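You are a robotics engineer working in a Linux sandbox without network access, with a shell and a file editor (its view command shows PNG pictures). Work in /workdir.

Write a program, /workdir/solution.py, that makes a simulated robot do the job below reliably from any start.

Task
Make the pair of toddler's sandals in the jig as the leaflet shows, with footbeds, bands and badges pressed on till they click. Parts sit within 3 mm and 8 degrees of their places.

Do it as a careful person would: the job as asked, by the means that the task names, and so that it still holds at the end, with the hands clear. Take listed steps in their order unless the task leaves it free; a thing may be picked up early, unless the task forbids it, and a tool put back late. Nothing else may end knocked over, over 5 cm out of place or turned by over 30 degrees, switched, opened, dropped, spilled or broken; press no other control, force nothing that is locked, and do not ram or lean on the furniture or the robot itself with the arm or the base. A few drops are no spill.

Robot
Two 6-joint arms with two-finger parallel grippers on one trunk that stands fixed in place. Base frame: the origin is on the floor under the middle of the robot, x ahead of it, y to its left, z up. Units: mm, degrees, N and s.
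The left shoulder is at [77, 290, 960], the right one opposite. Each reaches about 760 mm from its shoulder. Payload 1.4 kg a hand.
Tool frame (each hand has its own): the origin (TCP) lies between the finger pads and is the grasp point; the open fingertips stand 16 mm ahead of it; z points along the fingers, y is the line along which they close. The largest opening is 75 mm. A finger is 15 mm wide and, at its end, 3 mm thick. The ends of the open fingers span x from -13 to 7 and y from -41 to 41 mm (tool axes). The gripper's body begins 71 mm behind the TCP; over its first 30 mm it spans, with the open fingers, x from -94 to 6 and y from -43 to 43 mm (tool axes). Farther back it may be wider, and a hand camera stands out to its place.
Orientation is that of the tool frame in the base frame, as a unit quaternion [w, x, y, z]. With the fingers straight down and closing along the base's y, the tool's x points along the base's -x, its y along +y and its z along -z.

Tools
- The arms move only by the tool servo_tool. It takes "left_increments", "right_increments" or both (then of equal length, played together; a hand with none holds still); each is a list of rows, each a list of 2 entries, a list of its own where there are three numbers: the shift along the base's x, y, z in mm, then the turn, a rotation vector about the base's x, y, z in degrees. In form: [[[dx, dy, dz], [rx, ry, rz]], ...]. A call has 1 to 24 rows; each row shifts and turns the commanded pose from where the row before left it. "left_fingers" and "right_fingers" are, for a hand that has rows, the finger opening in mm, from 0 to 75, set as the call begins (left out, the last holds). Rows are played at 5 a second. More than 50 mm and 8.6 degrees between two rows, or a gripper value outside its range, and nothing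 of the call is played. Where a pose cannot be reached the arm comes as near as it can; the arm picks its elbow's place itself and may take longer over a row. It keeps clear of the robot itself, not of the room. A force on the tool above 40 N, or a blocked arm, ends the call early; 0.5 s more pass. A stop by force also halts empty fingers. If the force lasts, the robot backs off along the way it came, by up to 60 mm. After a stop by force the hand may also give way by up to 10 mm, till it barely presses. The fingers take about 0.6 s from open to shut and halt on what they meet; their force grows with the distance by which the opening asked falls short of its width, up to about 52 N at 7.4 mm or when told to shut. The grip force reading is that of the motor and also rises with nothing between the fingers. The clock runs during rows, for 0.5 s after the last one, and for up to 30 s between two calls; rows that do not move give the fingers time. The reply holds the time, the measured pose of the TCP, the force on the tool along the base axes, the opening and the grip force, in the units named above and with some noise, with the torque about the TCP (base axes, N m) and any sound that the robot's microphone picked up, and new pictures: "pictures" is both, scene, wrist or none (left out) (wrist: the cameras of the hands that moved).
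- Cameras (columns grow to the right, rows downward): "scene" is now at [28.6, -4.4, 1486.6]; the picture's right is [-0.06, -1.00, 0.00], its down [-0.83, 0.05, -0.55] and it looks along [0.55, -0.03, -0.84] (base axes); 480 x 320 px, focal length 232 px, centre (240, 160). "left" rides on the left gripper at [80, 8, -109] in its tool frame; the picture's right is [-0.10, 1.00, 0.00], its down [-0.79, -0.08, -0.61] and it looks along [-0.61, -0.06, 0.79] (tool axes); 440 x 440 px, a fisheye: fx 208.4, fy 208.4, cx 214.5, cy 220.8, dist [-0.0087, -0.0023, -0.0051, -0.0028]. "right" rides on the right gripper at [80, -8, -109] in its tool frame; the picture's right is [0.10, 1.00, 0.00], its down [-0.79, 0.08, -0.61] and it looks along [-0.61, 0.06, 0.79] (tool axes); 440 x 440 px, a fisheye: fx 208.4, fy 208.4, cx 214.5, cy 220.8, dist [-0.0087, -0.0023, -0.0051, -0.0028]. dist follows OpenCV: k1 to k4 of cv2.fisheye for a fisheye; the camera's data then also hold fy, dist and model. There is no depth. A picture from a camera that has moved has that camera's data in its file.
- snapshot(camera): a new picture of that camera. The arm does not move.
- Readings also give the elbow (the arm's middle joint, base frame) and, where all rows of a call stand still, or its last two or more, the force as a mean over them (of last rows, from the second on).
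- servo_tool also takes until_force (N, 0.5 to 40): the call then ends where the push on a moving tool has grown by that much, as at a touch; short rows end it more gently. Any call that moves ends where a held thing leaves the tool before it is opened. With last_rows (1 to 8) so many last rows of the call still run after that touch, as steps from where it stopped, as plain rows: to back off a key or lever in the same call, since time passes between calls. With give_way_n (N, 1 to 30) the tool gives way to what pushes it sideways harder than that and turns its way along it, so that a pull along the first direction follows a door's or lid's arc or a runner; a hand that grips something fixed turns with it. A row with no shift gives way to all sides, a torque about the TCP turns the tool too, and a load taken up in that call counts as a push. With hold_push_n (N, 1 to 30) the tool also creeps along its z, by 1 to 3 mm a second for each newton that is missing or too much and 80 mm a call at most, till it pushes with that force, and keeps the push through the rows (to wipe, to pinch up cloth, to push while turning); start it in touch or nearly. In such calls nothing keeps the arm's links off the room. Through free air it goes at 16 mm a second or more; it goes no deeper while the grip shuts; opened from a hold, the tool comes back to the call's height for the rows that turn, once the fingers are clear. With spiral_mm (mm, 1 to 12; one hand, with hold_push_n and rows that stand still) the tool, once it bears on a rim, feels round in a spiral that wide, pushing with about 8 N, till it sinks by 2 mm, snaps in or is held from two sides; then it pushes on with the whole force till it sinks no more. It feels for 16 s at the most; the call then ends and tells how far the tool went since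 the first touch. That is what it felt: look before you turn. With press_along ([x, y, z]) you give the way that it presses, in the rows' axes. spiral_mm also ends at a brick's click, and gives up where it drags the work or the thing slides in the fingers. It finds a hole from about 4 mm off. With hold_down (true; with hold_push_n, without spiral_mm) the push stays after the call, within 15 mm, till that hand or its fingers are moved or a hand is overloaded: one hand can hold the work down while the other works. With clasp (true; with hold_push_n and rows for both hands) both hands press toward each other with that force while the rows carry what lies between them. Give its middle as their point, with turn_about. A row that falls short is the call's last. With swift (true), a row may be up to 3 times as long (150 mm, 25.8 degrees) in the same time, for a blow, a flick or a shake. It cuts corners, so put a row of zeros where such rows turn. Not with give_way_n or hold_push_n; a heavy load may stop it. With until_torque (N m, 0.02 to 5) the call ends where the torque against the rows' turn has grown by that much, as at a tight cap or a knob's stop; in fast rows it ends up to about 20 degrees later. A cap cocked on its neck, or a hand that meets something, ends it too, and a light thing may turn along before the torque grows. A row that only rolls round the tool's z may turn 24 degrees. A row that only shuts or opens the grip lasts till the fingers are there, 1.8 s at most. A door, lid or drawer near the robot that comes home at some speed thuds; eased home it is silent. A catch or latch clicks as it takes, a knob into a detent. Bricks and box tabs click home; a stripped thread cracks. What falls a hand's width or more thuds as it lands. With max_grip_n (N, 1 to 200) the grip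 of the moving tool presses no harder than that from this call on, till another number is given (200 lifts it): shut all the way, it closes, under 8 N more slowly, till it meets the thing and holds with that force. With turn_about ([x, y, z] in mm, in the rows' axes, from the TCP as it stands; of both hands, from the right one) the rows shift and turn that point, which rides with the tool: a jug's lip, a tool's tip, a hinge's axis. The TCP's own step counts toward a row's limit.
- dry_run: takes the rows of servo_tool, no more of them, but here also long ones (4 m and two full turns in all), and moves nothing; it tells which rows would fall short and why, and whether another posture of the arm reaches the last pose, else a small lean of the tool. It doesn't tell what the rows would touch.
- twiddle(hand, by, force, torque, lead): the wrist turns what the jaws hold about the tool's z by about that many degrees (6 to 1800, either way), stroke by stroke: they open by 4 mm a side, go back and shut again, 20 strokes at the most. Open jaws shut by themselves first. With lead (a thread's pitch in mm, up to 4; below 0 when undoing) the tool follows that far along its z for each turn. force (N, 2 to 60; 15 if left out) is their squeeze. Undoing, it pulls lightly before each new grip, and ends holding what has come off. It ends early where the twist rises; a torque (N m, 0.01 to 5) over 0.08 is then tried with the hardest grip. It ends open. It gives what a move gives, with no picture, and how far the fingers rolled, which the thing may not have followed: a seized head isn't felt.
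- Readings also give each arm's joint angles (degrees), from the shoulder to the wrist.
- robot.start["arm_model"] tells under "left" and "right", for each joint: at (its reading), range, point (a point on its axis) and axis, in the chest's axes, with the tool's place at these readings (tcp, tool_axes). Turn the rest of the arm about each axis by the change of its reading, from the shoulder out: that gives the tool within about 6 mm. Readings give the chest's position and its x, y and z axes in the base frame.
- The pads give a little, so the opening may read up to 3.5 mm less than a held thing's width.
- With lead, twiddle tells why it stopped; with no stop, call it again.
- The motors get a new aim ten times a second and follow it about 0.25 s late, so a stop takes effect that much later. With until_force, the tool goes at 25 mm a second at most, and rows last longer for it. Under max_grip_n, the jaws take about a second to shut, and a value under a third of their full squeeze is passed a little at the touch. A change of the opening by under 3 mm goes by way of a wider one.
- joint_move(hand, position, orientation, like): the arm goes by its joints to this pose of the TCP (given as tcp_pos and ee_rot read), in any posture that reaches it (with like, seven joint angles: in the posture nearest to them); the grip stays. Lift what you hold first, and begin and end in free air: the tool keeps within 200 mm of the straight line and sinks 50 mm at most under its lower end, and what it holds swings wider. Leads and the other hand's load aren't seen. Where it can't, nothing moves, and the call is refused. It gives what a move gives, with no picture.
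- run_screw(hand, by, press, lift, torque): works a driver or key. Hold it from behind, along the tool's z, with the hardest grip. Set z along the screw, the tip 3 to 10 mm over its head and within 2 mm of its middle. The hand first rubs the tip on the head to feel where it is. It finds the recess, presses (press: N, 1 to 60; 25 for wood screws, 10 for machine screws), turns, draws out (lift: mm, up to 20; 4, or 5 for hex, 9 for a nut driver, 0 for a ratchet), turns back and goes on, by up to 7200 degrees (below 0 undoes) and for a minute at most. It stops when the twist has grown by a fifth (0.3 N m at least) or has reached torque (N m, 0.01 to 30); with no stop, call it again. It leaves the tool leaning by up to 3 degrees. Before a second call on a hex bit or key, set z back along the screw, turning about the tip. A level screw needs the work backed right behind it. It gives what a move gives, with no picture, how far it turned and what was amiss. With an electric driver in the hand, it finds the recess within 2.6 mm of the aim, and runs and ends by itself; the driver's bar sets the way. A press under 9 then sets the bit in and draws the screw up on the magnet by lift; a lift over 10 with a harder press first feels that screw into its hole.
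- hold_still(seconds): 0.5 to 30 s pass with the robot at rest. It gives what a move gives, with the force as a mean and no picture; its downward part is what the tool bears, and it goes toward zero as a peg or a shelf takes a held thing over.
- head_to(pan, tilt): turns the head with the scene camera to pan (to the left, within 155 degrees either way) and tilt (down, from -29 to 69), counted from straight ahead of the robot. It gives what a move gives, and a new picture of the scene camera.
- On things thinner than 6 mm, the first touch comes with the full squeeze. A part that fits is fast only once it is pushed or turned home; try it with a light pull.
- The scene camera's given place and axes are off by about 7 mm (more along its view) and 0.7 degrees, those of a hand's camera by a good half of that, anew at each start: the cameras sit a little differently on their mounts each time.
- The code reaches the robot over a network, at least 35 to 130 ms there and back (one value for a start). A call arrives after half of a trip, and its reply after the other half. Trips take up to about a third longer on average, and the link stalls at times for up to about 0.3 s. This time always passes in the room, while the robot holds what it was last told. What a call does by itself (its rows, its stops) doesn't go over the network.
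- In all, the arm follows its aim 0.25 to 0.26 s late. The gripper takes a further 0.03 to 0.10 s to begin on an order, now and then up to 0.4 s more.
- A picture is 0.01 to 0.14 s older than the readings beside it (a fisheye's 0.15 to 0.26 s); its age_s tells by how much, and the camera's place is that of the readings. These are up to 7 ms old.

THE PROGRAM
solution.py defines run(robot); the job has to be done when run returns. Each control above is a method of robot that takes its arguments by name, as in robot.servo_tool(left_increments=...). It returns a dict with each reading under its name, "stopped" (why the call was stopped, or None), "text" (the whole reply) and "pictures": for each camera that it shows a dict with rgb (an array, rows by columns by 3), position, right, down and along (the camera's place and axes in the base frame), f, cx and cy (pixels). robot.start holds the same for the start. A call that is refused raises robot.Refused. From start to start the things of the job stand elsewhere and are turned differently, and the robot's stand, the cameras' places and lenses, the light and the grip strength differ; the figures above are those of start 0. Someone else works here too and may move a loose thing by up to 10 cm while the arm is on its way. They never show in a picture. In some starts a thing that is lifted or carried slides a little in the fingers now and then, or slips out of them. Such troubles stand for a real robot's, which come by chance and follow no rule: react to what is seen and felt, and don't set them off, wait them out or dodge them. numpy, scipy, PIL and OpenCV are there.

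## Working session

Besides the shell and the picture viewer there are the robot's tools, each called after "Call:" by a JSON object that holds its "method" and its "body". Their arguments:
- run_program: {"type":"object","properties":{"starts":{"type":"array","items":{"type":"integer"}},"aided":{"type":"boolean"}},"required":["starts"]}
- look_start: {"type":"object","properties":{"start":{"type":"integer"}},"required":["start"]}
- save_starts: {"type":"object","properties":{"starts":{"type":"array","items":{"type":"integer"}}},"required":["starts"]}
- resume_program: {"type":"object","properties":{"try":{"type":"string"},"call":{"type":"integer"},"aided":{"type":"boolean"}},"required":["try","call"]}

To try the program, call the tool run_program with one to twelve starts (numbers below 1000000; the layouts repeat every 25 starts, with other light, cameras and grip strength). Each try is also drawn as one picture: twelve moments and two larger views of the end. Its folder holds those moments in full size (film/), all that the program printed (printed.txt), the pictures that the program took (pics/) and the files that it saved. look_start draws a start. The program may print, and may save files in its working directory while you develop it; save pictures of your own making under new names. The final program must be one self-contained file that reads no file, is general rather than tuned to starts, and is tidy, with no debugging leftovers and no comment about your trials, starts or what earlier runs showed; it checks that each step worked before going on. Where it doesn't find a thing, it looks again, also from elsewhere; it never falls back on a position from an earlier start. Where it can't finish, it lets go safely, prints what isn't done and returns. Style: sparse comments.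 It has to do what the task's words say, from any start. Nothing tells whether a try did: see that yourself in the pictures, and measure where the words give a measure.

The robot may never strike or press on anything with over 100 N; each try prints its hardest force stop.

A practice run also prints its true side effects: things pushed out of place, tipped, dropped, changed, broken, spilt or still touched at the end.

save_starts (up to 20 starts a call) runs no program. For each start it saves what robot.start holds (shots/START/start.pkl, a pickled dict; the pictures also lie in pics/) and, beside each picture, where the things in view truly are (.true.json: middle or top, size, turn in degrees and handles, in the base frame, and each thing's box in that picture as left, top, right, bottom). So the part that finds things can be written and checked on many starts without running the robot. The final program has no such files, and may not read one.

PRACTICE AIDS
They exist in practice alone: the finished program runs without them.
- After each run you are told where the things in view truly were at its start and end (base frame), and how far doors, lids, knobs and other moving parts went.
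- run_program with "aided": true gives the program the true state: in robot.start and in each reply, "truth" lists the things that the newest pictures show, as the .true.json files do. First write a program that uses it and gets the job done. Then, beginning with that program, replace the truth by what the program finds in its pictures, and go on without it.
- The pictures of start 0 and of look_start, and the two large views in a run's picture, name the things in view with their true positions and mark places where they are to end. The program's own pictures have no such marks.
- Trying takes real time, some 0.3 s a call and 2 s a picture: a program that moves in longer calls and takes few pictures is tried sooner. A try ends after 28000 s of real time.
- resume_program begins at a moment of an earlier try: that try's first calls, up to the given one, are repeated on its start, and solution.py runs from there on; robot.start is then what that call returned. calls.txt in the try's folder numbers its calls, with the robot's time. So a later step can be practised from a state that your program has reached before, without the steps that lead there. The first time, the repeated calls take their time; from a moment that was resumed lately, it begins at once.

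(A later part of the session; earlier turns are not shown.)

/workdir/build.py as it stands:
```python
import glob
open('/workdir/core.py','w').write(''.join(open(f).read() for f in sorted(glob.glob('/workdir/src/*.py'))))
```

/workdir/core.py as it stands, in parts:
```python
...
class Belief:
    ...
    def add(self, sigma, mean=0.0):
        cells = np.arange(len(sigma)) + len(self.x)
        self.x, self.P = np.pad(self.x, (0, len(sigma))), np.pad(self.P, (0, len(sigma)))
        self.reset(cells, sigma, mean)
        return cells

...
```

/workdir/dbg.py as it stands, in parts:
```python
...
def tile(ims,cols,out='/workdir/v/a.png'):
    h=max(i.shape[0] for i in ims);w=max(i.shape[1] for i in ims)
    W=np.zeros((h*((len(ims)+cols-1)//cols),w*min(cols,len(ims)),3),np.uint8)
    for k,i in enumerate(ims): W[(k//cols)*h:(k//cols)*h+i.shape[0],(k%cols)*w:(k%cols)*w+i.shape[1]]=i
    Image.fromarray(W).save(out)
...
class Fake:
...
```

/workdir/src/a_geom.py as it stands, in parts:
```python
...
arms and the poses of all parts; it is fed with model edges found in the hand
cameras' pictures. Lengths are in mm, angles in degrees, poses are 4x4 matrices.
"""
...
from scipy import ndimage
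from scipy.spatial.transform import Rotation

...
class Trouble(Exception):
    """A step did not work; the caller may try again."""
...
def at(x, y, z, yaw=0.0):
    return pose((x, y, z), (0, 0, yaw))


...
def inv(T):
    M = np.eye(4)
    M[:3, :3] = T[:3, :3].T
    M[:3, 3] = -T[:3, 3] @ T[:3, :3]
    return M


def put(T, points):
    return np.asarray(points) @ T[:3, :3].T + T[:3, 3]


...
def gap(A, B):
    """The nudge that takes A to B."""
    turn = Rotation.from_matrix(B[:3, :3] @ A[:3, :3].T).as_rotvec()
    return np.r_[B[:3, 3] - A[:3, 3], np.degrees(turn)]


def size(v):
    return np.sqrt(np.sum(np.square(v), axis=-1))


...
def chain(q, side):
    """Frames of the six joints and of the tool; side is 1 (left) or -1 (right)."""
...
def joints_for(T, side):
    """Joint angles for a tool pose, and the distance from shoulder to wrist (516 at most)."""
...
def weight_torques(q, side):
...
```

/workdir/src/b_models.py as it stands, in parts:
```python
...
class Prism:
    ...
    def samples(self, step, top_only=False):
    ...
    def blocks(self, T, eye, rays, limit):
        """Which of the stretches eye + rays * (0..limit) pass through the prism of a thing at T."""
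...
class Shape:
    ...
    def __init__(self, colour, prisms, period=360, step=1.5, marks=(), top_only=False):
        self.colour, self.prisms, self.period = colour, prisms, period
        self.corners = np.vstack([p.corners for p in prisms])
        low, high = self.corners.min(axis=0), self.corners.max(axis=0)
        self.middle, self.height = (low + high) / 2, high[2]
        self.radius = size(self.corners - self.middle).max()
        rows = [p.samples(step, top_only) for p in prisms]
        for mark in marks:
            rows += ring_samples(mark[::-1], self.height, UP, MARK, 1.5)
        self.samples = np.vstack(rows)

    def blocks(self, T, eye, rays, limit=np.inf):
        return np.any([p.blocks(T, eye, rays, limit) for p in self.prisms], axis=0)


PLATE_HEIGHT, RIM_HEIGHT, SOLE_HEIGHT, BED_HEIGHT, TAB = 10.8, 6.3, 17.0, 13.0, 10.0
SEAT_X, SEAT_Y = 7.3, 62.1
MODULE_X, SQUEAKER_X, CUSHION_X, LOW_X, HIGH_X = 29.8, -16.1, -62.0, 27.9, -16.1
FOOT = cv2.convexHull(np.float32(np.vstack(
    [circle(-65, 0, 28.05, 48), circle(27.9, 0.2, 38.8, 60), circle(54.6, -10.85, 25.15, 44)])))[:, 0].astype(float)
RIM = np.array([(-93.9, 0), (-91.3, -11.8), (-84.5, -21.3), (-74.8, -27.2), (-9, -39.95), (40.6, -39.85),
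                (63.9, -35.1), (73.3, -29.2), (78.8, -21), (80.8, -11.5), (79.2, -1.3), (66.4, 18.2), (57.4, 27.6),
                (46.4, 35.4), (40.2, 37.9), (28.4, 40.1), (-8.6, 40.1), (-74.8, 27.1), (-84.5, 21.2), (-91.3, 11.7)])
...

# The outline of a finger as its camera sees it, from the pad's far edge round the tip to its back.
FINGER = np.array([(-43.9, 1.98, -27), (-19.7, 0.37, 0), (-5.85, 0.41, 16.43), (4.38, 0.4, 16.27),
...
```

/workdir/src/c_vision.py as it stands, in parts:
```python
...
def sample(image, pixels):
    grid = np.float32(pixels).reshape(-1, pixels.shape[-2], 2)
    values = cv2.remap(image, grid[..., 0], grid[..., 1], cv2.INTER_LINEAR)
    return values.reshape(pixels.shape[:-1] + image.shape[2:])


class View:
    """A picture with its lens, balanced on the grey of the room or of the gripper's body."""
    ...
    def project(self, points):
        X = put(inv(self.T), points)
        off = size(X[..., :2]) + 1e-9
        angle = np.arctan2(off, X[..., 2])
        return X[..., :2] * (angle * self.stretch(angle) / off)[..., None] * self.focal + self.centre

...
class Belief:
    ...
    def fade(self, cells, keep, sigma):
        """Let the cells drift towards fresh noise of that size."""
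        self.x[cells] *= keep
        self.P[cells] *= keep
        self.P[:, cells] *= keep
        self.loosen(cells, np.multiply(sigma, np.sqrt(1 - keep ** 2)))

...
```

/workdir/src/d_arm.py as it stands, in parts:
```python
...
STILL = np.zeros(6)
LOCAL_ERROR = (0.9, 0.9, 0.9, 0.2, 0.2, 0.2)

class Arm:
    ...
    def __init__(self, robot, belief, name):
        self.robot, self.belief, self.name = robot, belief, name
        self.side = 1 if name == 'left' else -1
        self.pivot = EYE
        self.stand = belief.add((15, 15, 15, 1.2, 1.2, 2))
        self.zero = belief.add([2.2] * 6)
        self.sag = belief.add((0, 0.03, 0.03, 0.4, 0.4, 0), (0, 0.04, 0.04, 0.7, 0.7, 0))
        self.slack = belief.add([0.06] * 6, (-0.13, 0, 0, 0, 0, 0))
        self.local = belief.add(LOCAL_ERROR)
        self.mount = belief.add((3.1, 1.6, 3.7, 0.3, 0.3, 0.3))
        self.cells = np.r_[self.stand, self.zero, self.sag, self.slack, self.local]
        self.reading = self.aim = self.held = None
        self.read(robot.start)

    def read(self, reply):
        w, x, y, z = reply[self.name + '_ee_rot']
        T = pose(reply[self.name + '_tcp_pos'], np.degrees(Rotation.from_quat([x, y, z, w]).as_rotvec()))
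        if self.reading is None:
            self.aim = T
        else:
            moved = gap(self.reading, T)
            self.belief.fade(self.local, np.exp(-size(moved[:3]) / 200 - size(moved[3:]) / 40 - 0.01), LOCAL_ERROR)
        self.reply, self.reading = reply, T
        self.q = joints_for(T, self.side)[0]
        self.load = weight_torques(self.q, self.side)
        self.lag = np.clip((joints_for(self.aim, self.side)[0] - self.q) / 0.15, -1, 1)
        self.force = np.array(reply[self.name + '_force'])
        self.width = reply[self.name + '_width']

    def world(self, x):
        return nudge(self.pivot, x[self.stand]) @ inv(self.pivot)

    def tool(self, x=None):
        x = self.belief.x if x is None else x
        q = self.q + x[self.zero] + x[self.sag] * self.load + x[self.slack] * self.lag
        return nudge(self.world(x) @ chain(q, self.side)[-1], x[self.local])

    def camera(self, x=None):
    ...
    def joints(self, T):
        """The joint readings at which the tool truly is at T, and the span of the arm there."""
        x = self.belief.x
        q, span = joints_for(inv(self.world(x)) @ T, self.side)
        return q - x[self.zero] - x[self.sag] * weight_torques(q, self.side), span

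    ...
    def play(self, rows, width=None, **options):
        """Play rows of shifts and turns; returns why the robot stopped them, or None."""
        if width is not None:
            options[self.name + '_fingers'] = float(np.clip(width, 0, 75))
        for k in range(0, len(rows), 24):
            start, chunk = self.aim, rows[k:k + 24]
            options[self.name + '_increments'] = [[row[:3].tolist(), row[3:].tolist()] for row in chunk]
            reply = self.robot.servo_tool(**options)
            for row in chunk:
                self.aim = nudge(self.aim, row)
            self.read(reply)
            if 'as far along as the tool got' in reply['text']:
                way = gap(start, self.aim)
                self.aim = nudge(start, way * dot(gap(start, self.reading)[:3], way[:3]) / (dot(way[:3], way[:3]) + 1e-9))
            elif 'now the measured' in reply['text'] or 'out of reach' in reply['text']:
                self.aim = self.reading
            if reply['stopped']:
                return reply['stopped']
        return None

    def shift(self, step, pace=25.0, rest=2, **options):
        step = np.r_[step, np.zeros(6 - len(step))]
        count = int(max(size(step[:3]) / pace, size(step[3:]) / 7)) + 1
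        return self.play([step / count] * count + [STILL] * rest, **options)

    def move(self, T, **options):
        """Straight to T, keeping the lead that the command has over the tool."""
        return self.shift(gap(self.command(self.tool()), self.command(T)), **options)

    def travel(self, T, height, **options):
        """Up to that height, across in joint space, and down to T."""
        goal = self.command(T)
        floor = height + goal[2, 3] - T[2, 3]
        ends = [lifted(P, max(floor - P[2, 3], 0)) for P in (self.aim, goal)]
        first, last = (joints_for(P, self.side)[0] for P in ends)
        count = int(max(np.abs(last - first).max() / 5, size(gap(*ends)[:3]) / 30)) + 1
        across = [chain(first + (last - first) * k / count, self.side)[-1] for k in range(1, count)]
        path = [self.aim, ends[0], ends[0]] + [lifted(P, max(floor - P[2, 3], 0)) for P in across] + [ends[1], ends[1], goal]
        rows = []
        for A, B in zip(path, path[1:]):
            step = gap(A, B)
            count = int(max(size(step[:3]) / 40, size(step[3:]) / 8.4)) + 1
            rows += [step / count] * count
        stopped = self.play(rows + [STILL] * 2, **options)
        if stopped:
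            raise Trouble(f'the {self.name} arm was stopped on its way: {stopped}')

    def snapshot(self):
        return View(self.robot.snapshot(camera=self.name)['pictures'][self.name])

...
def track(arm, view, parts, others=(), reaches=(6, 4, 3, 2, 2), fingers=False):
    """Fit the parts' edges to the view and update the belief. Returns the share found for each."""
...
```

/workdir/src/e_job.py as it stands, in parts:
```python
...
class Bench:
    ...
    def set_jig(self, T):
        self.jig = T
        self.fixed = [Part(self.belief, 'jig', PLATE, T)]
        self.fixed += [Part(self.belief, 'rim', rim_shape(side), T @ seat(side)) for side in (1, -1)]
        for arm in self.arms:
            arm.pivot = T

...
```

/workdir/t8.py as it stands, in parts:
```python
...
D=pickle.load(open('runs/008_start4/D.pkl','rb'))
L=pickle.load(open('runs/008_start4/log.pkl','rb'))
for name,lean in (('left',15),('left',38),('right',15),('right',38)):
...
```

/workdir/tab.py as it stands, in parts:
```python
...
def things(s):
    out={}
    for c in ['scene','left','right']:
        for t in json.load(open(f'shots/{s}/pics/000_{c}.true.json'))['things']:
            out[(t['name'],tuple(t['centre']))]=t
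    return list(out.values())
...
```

```bash
cd /workdir
python3 - <<'E'
s=open('src/d_arm.py').read()
s=s.replace("        self.slack = belief.add([0.06] * 6, (-0.13, 0, 0, 0, 0, 0))\n","        self.slack = belief.add([0.03], PLAY)\n")
s=s.replace("LOCAL_ERROR = (0.9","PLAY = 0.165\nLOCAL_ERROR = (0.9")
s=s.replace("        self.reading = self.aim = self.held = None\n","        self.reading = self.aim = self.held = None\n        self.trail = 0.0\n")
a=s.index("        if self.reading is None:");b=s.index("        self.force = np.array")
s=s[:a]+"""        q = joints_for(T, self.side)[0]
        if self.reading is None:
            self.aim = T
        else:
            moved = gap(self.reading, T)
            self.belief.fade(self.local, np.exp(-size(moved[:3]) / 300 - size(moved[3:]) / 60 - 0.01), LOCAL_ERROR)
            # The first joint has play: the link trails its motor.
            self.trail = np.clip(self.trail - (q[0] - self.q[0]) / PLAY, -1, 1)
        self.reply, self.reading, self.q = reply, T, q
        self.load = weight_torques(q, self.side)
"""+s[b:]
s=s.replace("""        q = self.q + x[self.zero] + x[self.sag] * self.load + x[self.slack] * self.lag
""","""        q = self.q + x[self.zero] + x[self.sag] * self.load
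        q[:1] += x[self.slack] * self.trail
""")
a=s.index("    def move(self, T");b=s.index("    def travel(")
s=s[:a]+'''    def step_to(self, T):
        """The change of the command that brings the tool to T, play and the command's lead included."""
        now, goal = self.joints(self.tool())[0], self.joints(T)[0]
        if abs(goal[0] - now[0]) > 0.03:
            goal[0] += self.belief.x[self.slack][0] * (self.trail + np.sign(goal[0] - now[0]))
        return gap(chain(now, self.side)[-1], chain(goal, self.side)[-1])

    def move(self, T, **options):
        return self.shift(self.step_to(T), **options)

    def settle(self, T, within=0.5, tries=8, point=(0, 0, 0)):
        """Creep until a point that rides on the tool is where it would be with the tool at T."""
        for k in range(tries + 1):
            miss = put(T, point) - put(self.tool(), point)
            turn = gap(self.tool(), T)[3:]
            if k == tries or max(size(miss[:2]), abs(miss[2]) / 1.7, size(turn) / 1.2) < within:
                return size(miss[:2])
            if self.move(T):
                raise Trouble(f'the {self.name} arm met something')

'''+s[b:]
open('src/d_arm.py','w').write(s)

s=open('src/b_models.py').read()
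s=s.replace("""        rows = [p.samples(step, top_only) for p in prisms]
""","""        self.planes = np.unique(ConvexHull(self.corners).equations.round(3), axis=0)
        rows = [p.samples(step, top_only) for p in prisms]
""").replace("""        return np.any([p.blocks(T, eye, rays, limit) for p in self.prisms], axis=0)
""","""        return np.any([p.blocks(T, eye, rays, limit) for p in self.prisms], axis=0)

    def distance(self, T, points):
        \"\"\"Roughly how far the nearest of the points is from the hull.\"\"\"
        return (put(inv(T), points) @ self.planes[:, :3].T + self.planes[:, 3]).max(axis=1).min()

    def twins(self):
        \"\"\"The turns that leave the shape as it is.\"\"\"
        return [at(0, 0, 0, yaw) for yaw in range(0, 360, self.period or 15)]
""")
s=s.replace("# The outline of a finger","""def lattice(*spans):
    return np.array(list(itertools.product(*(np.linspace(*span) for span in spans))))


def hand_points(width):
    \"\"\"Points on the fingers, the gripper's body, the wrist and the camera, in the tool's frame.\"\"\"
    rows = ((16.5, -9, 3), (8, -14, 5), (-2, -23, 7), (-14, -34, 9), (-26, -46, 13), (-38, -60, 19), (-50, -85, 27))
    finger = np.array([(x, width / 2 + y, z) for z, far, thick in rows for x, y in
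                       [(x, 0) for x in np.linspace(far, 7, 5)] + [(7, thick), (0, thick), (far, 3)]])
    return np.vstack([finger, finger * (1, -1, 1), lattice((-94, 6, 6), (-45, 45, 5), (-100, -65, 2)),
                      lattice((-80, -8, 3), (-38, 38, 3), (-200, -130, 3)), lattice((66, 96, 3), (-24, 24, 4), (-124, -96, 3))])


# The outline of a finger""")
open('src/b_models.py','w').write(s)
s=open('src/a_geom.py').read()
s=s.replace("from scipy.spatial.transform","from scipy.spatial import ConvexHull\nfrom scipy.spatial.transform")
open('src/a_geom.py','w').write(s)
E
cat > t9.py <<'E'
from dbg import *
L=pickle.load(open('runs/008_start4/log.pkl','rb'))
class Replay:
    def __init__(s,L):s.L=L;s.start=L[0][2];s.i=0
    def __getattr__(s,n):
        def f(**k):
            s.i+=1;assert s.L[s.i][0]==n,(s.i,n,s.L[s.i][0]);return s.L[s.i][2]
        return f
B=Bench(Fake(L[0][2]));B.set_jig(at(499.86,50.96,740));cnt={'left':0,'right':0};V=[]
for n,k,o in L[1:]:
    if n=='servo_tool':
        for a in B.arms:
            if a.name+'_increments' in k:a.read(o)
    if n=='snapshot' and k['camera']!='scene':
        a=B.arms[k['camera']=='right'];v=View(o['pictures'][a.name]);cnt[a.name]+=1;T0=a.tool()
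        if cnt[a.name]<=2:track(a,v,[],reaches=(12,10,8,6,4,3,2,2),fingers=True)
        if cnt[a.name]<=6:track(a,v,B.fixed[:1],reaches=(30,24,18,12,8,6,4,3));V.append(v)
        else:track(a,v,B.fixed)
        if a.side>0 and cnt[a.name]<30:print(a.name,cnt[a.name],gap(T0,a.tool()))
        if cnt[a.name] in(6,50):x=B.belief.x;print(a.name,x[a.stand],x[a.zero],x[a.sag],x[a.slack],x[a.mount],np.sqrt(np.diag(B.belief.P))[a.mount])
G=np.dstack(np.meshgrid(np.arange(600,-700,-1.5),np.arange(420,-380,-1.5))[::-1]+[np.zeros((534,867))]) if 0 else None
X,Y=np.meshgrid(np.arange(420,-380,-1.5),np.arange(700,-700,-1.5),indexing='ij');P=put(B.jig,np.dstack([X,Y,0*X]))
ims=[]
for v in (V[0],V[2],V[6],V[8]):
    im=np.uint8(np.clip(sample(v.image,v.project(P)),0,255));im[(X%100<1.5)|(Y%100<1.5)]=255;im[(abs(X)<1)|(abs(Y)<1)]=(255,0,0);ims.append(im)
tile(ims,2)
E
python3 build.py && python3 t9.py
```

```text
left 1 [10.57  4.51  1.01  0.53  1.72  2.4 ]
left 2 [ 4.27  4.68 -4.43 -0.43  1.38 -0.8 ]
left 3 [ 1.78  0.14 -0.03  1.    0.11  0.44]
left 4 [-1.5   0.18 -1.03 -0.01  0.08  0.35]
left 5 [-0.   -0.18 -0.79  0.05 -0.23  0.03]
left 6 [-1.29  0.14 -0.66 -0.01 -0.04  0.06]
left [17.75 -1.29  0.87  0.24 -0.34 -0.58] [-0.58  0.2  -0.12  2.34  0.09  2.62] [0.   0.02 0.04 0.56 0.66 0.  ] [0.15] [ 0.6   0.16 -1.75  0.37 -0.24 -0.19] [0.23 0.45 0.32 0.1  0.13 0.15]
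left 7 [ 1.07 -0.54 -0.56 -0.02  0.13 -0.02]
left 8 [-0.12  0.33 -0.2   0.06 -0.01  0.09]
left 9 [-0.16 -0.33 -0.24 -0.02  0.01 -0.02]
left 10 [-0.16 -0.02 -0.24  0.01  0.05  0.01]
left 11 [ 0.27  0.44 -0.12  0.05 -0.    0.05]
left 12 [ 0.02 -0.12 -0.15  0.02  0.01 -0.01]
left 13 [ 0.03 -0.17  0.21 -0.02  0.01 -0.03]
left 14 [ 0.34  0.36  0.25  0.02 -0.04  0.02]
left 15 [ 0.09 -0.05  0.17 -0.03 -0.    0.03]
left 16 [ 0.12  0.29  0.1   0.04 -0.01 -0.01]
left 17 [-0.07  0.06  0.14 -0.01  0.02  0.02]
left 18 [-0.   -0.05 -0.07 -0.   -0.   -0.  ]
left 19 [ 0.01 -0.01 -0.02 -0.   -0.   -0.01]
left 20 [ 0.07 -0.11 -0.   -0.01 -0.01  0.02]
left 21 [-0.14  0.07  0.07  0.02  0.02 -0.02]
left 22 [ 0.09 -0.14 -0.11  0.    0.    0.01]
left 23 [ 0.15  0.04  0.01  0.01 -0.01 -0.01]
left 24 [-0.    0.38  0.06  0.03 -0.    0.  ]
left 25 [-0.26 -0.47 -0.07 -0.07  0.01  0.01]
left 26 [-0.4   0.39 -0.68  0.02  0.05 -0.04]
left 27 [ 0.17  0.05 -0.46 -0.01  0.02  0.01]
left 28 [-0.08  0.05 -0.02 -0.02  0.01  0.01]
left 29 [-0.04 -1.18  0.61 -0.1  -0.18 -0.04]
left [18.36 -0.62  1.64  0.31 -0.36 -0.53] [-0.53  0.32  0.03  2.16  0.04  2.68] [0.   0.02 0.04 0.41 0.57 0.  ] [0.15] [ 0.52  0.14 -1.81  0.37 -0.19 -0.19] [0.21 0.41 0.31 0.09 0.12 0.14]
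right [10.94  3.52  7.1   0.57 -1.32  0.42] [-0.15  0.64 -0.12  0.22  0.09 -1.6 ] [0.   0.03 0.04 0.1  0.66 0.  ] [0.12] [-3.34  1.57  5.4   0.04 -0.28  0.01] [0.21 0.43 0.29 0.1  0.12 0.14]
right [13.54  0.6  10.58  0.47 -1.1  -0.07] [ 0.22  1.07  0.7  -0.54  0.1  -1.68] [ 0.   -0.    0.04 -0.36  0.56  0.  ] [0.14] [-3.46  1.68  5.31  0.07 -0.2   0.04] [0.19 0.4  0.28 0.09 0.11 0.13]
```

View /workdir/v/a.png

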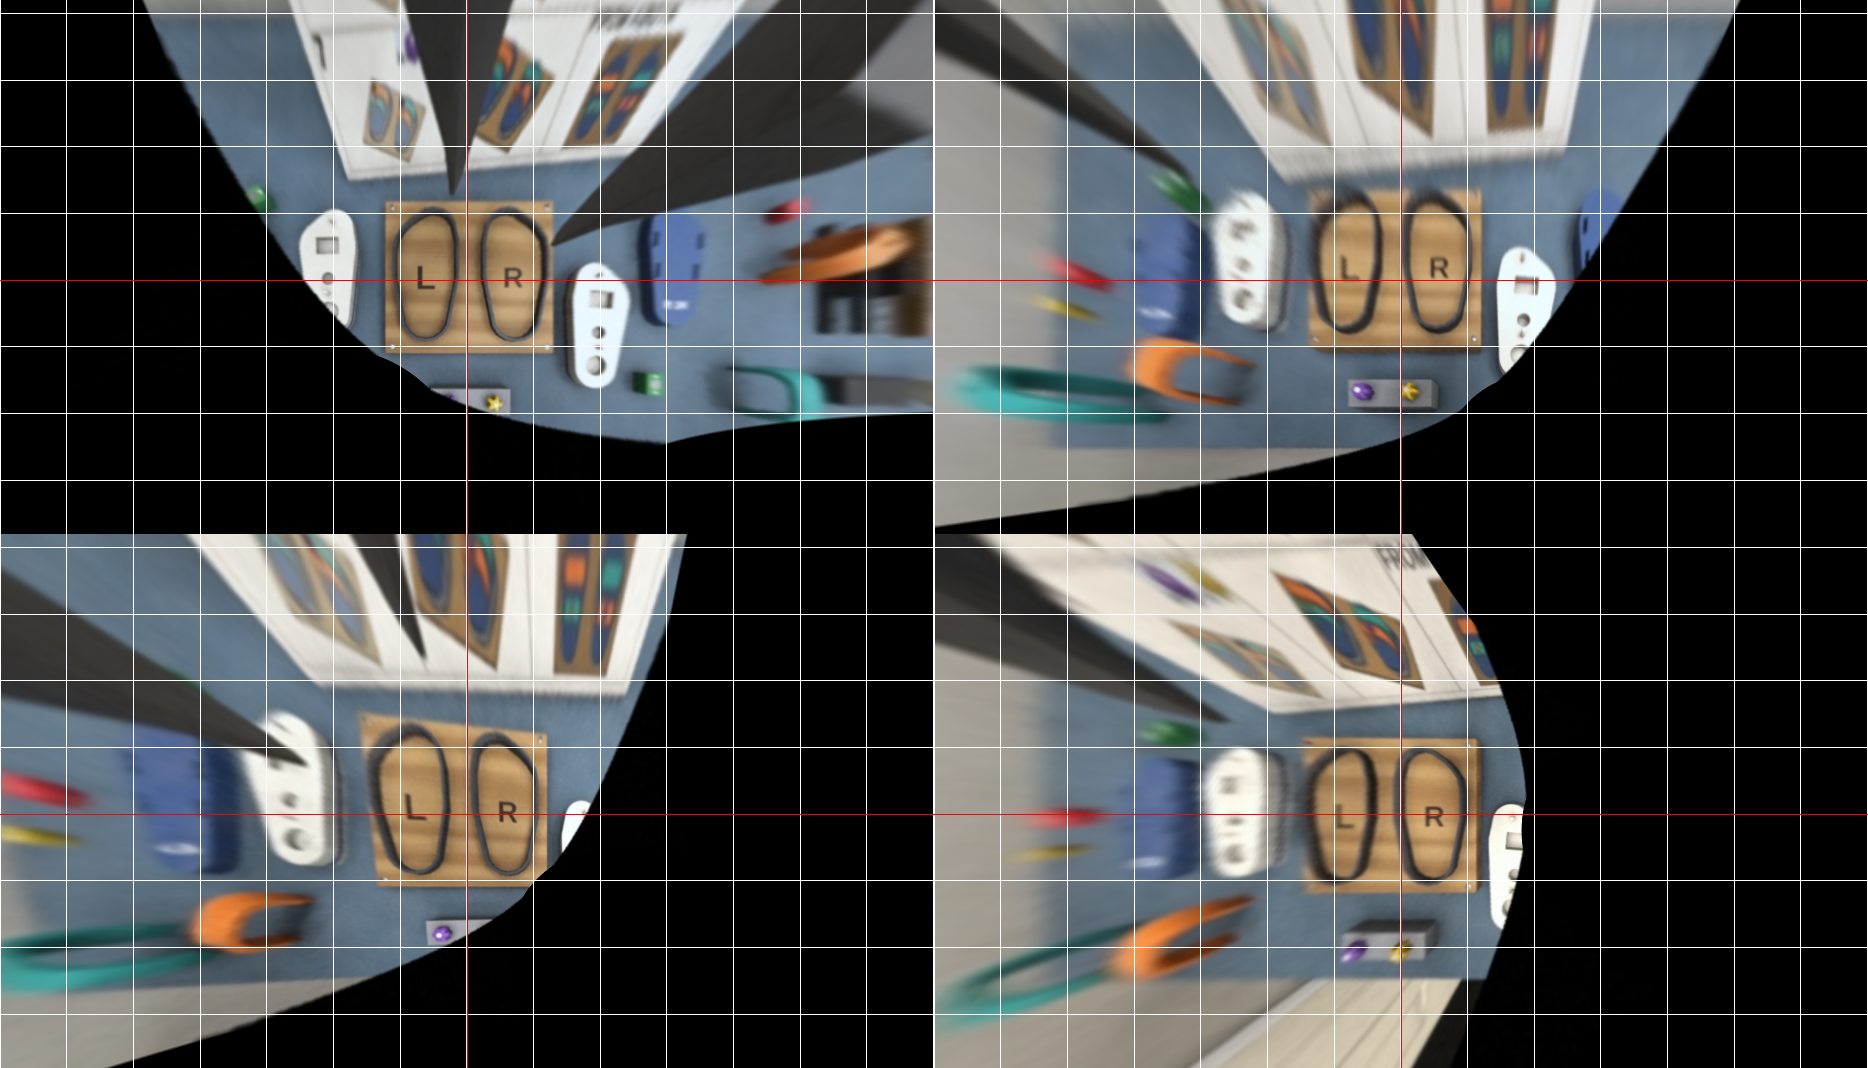

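```bash
cd /workdir && python3 - <<'E'
import json,glob
seen=set()
for f in glob.glob('shots/*/pics/*.true.json'):
    for t in json.load(open(f))['things']:
        if not any(k in t['name'] for k in('sandal','cushion','squeaker','module','badge')) :print(f,t)
E
sed -i 's/if cnt\[a.name\]<=6:track(a,v,B.fixed\[:1\],reaches=(30,24,18,12,8,6,4,3));V.append(v)/if cnt[a.name]<=6:print(list(track(a,v,B.fixed[:1],reaches=(30,24,18,12,8,6,4,3)).values()),gap(T0,a.tool()));V.append(overlay(a,v,B.fixed[:1],1))/; /^G=/,$d; /cnt\[a.name\]<30/d' t9.py; echo "tile(V,4)" >> t9.py; python3 t9.py
```

```text
shots/26/pics/000_scene.true.json {'name': 'sealer handle', 'centre': [330.0, -300.0, 751.0], 'size': [84.0, 40.0, 22.0], 'yaw': -90.0, 'tilt': 0, 'foot_top_z': [740.0, 762.0], 'box': [366, 237, 382, 253]}
shots/26/pics/000_right.true.json {'name': 'sealer handle', 'centre': [330.0, -300.0, 751.0], 'size': [84.0, 40.0, 22.0], 'yaw': -90.0, 'tilt': 0, 'foot_top_z': [740.0, 762.0], 'box': [30, 160, 69, 189]}
shots/26/pics/000_left.true.json {'name': 'sealer handle', 'centre': [330.0, -300.0, 751.0], 'size': [84.0, 40.0, 22.0], 'yaw': -90.0, 'tilt': 0, 'foot_top_z': [740.0, 762.0], 'box': [9, 201, 28, 218]}
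shots/21/pics/000_scene.true.json {'name': 'leaflet', 'centre': [757.0, 90.0, 873.0], 'size': [420.0, 193.0, 265.0], 'yaw': -93.0, 'tilt': 0, 'foot_top_z': [740.0, 1005.0], 'box': [203, 14, 327, 115]}
shots/21/pics/000_right.true.json {'name': 'leaflet', 'centre': [757.0, 90.0, 873.0], 'size': [420.0, 193.0, 265.0], 'yaw': -93.0, 'tilt': 0, 'foot_top_z': [740.0, 1005.0], 'box': [181, 265, 341, 392]}
shots/21/pics/000_left.true.json {'name': 'leaflet', 'centre': [757.0, 90.0, 873.0], 'size': [420.0, 193.0, 265.0], 'yaw': -93.0, 'tilt': 0, 'foot_top_z': [740.0, 1005.0], 'box': [121, 248, 312, 364]}
shots/16/pics/000_scene.true.json {'name': 'leaflet', 'centre': [683.0, -100.0, 873.0], 'size': [420.0, 193.0, 265.0], 'yaw': -93.0, 'tilt': 0, 'foot_top_z': [740.0, 1005.0], 'box': [136, 24, 252, 125]}
shots/16/pics/000_right.true.json {'name': 'leaflet', 'centre': [683.0, -100.0, 873.0], 'size': [420.0, 193.0, 265.0], 'yaw': -93.0, 'tilt': 0, 'foot_top_z': [740.0, 1005.0], 'box': [150, 236, 301, 365]}
shots/16/pics/000_left.true.json {'name': 'leaflet', 'centre': [683.0, -100.0, 873.0], 'size': [420.0, 193.0, 265.0], 'yaw': -93.0, 'tilt': 0, 'foot_top_z': [740.0, 1005.0], 'box': [88, 255, 268, 382]}
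[np.float64(0.9999999999999999)] [10.57  4.51  1.01  0.53  1.72  2.4 ]
[np.float64(0.7500582286181038)] [ 4.27  4.68 -4.43 -0.43  1.38 -0.8 ]
[np.float64(0.8045290652956196)] [ 1.78  0.14 -0.03  1.    0.11  0.44]
[np.float64(0.8951125137909616)] [-1.5   0.18 -1.03 -0.01  0.08  0.35]
[np.float64(0.8343645157772913)] [-0.   -0.18 -0.79  0.05 -0.23  0.03]
[np.float64(0.9347086375997598)] [-1.29  0.14 -0.66 -0.01 -0.04  0.06]
left [17.75 -1.29  0.87  0.24 -0.34 -0.58] [-0.58  0.2  -0.12  2.34  0.09  2.62] [0.   0.02 0.04 0.56 0.66 0.  ] [0.15] [ 0.6   0.16 -1.75  0.37 -0.24 -0.19] [0.23 0.45 0.32 0.1  0.13 0.15]
left [18.36 -0.62  1.64  0.31 -0.36 -0.53] [-0.53  0.32  0.03  2.16  0.04  2.68] [0.   0.02 0.04 0.41 0.57 0.  ] [0.15] [ 0.52  0.14 -1.81  0.37 -0.19 -0.19] [0.21 0.41 0.31 0.09 0.12 0.14]
[np.float64(0.6066253293961742)] [ 2.34 -6.72 -3.87  3.98 -5.82  1.95]
[np.float64(0.7644422866336422)] [11.66  2.25 14.87 -5.13  2.66 -0.01]
[np.float64(0.9608373328079303)] [ 9.16  1.35  9.19 -3.17  2.9  -0.54]
[np.float64(0.752639498927815)] [ 1.4   2.15  2.57 -1.01  0.46  0.26]
[np.float64(0.9024574947189529)] [-0.03  0.46  0.9  -0.26  0.31 -0.3 ]
[np.float64(0.7659645431255334)] [ 0.15  0.77  0.64 -0.14  0.22 -0.14]
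right [10.94  3.52  7.1   0.57 -1.32  0.42] [-0.15  0.64 -0.12  0.22  0.09 -1.6 ] [0.   0.03 0.04 0.1  0.66 0.  ] [0.12] [-3.34  1.57  5.4   0.04 -0.28  0.01] [0.21 0.43 0.29 0.1  0.12 0.14]
right [13.54  0.6  10.58  0.47 -1.1  -0.07] [ 0.22  1.07  0.7  -0.54  0.1  -1.68] [ 0.   -0.    0.04 -0.36  0.56  0.  ] [0.14] [-3.46  1.68  5.31  0.07 -0.2   0.04] [0.19 0.4  0.28 0.09 0.11 0.13]
```

View /workdir/v/a.png

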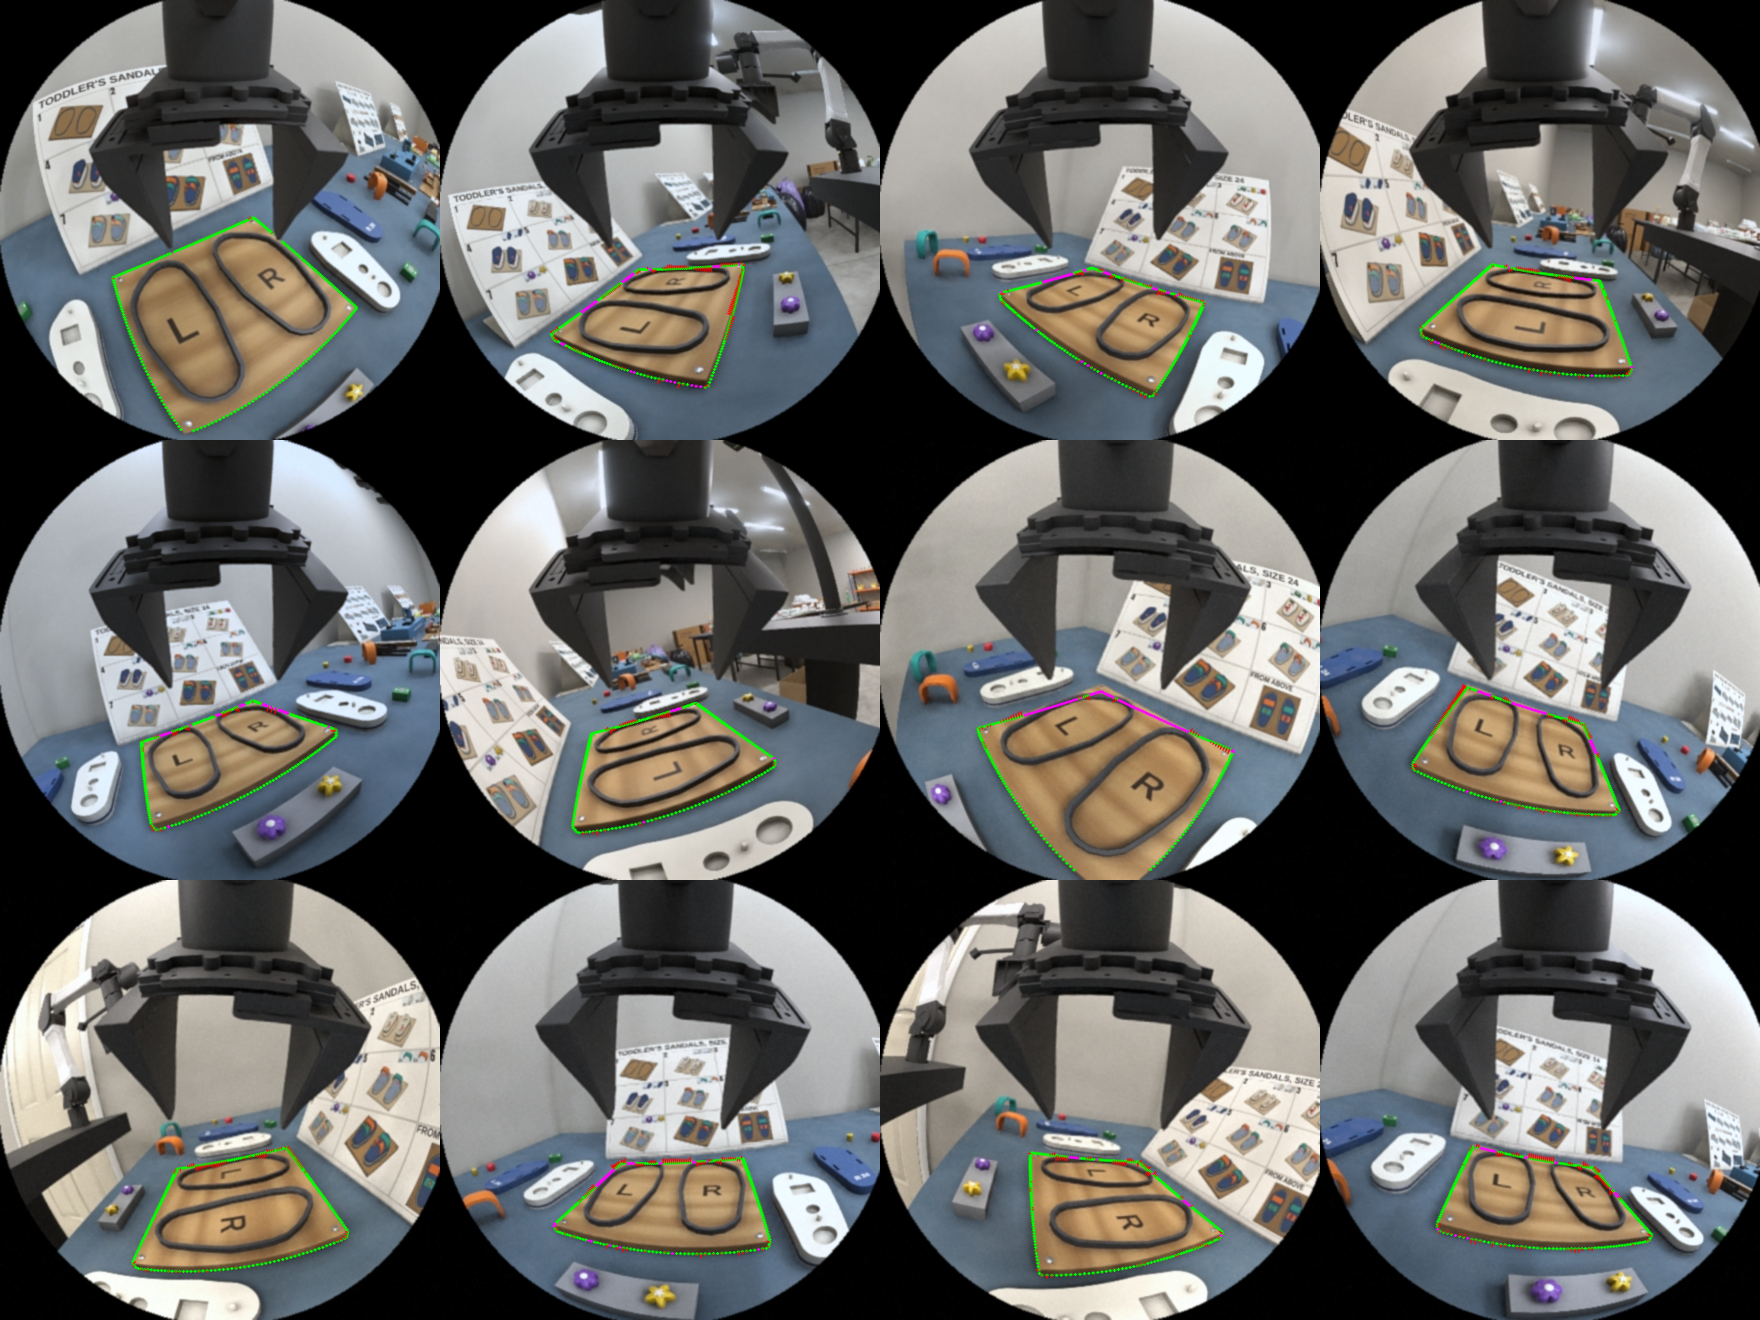

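```bash
cd /workdir && cat > t10.py <<'E'
from dbg import *
import json
ims=[]
for s,jy in ((0,-50),(1,250),(5,0),(9,-100),(13,-50),(2,50)):
    S=pickle.load(open(f'shots/{s}/start.pkl','rb'));B=Bench(Fake(S))
    from tab import things
    T={t['name']:t['centre'] for t in things(s)};J=at(T['yellow star badge'][0]+176,jy,740);B.set_jig(J)
    a=B.arms[0];v=View(S['pictures']['left']);track(a,v,[],reaches=(12,10,8,6,4,3,2,2),fingers=True);track(a,v,B.fixed[:1],reaches=(20,14,10,6,4,3))
    X,Y=np.meshgrid(np.arange(700,-100,-2.),np.arange(jy+800,jy+200,-2.),indexing='ij')
    im=np.uint8(np.clip(sample(v.image,v.project(np.dstack([X,Y,0*X]))),0,255));im[((Y-jy)%100==0)&(X%10<4)]=(255,0,0);ims.append(im)
tile(ims,6)
E
python3 t10.py
```

```text
(no output)
```

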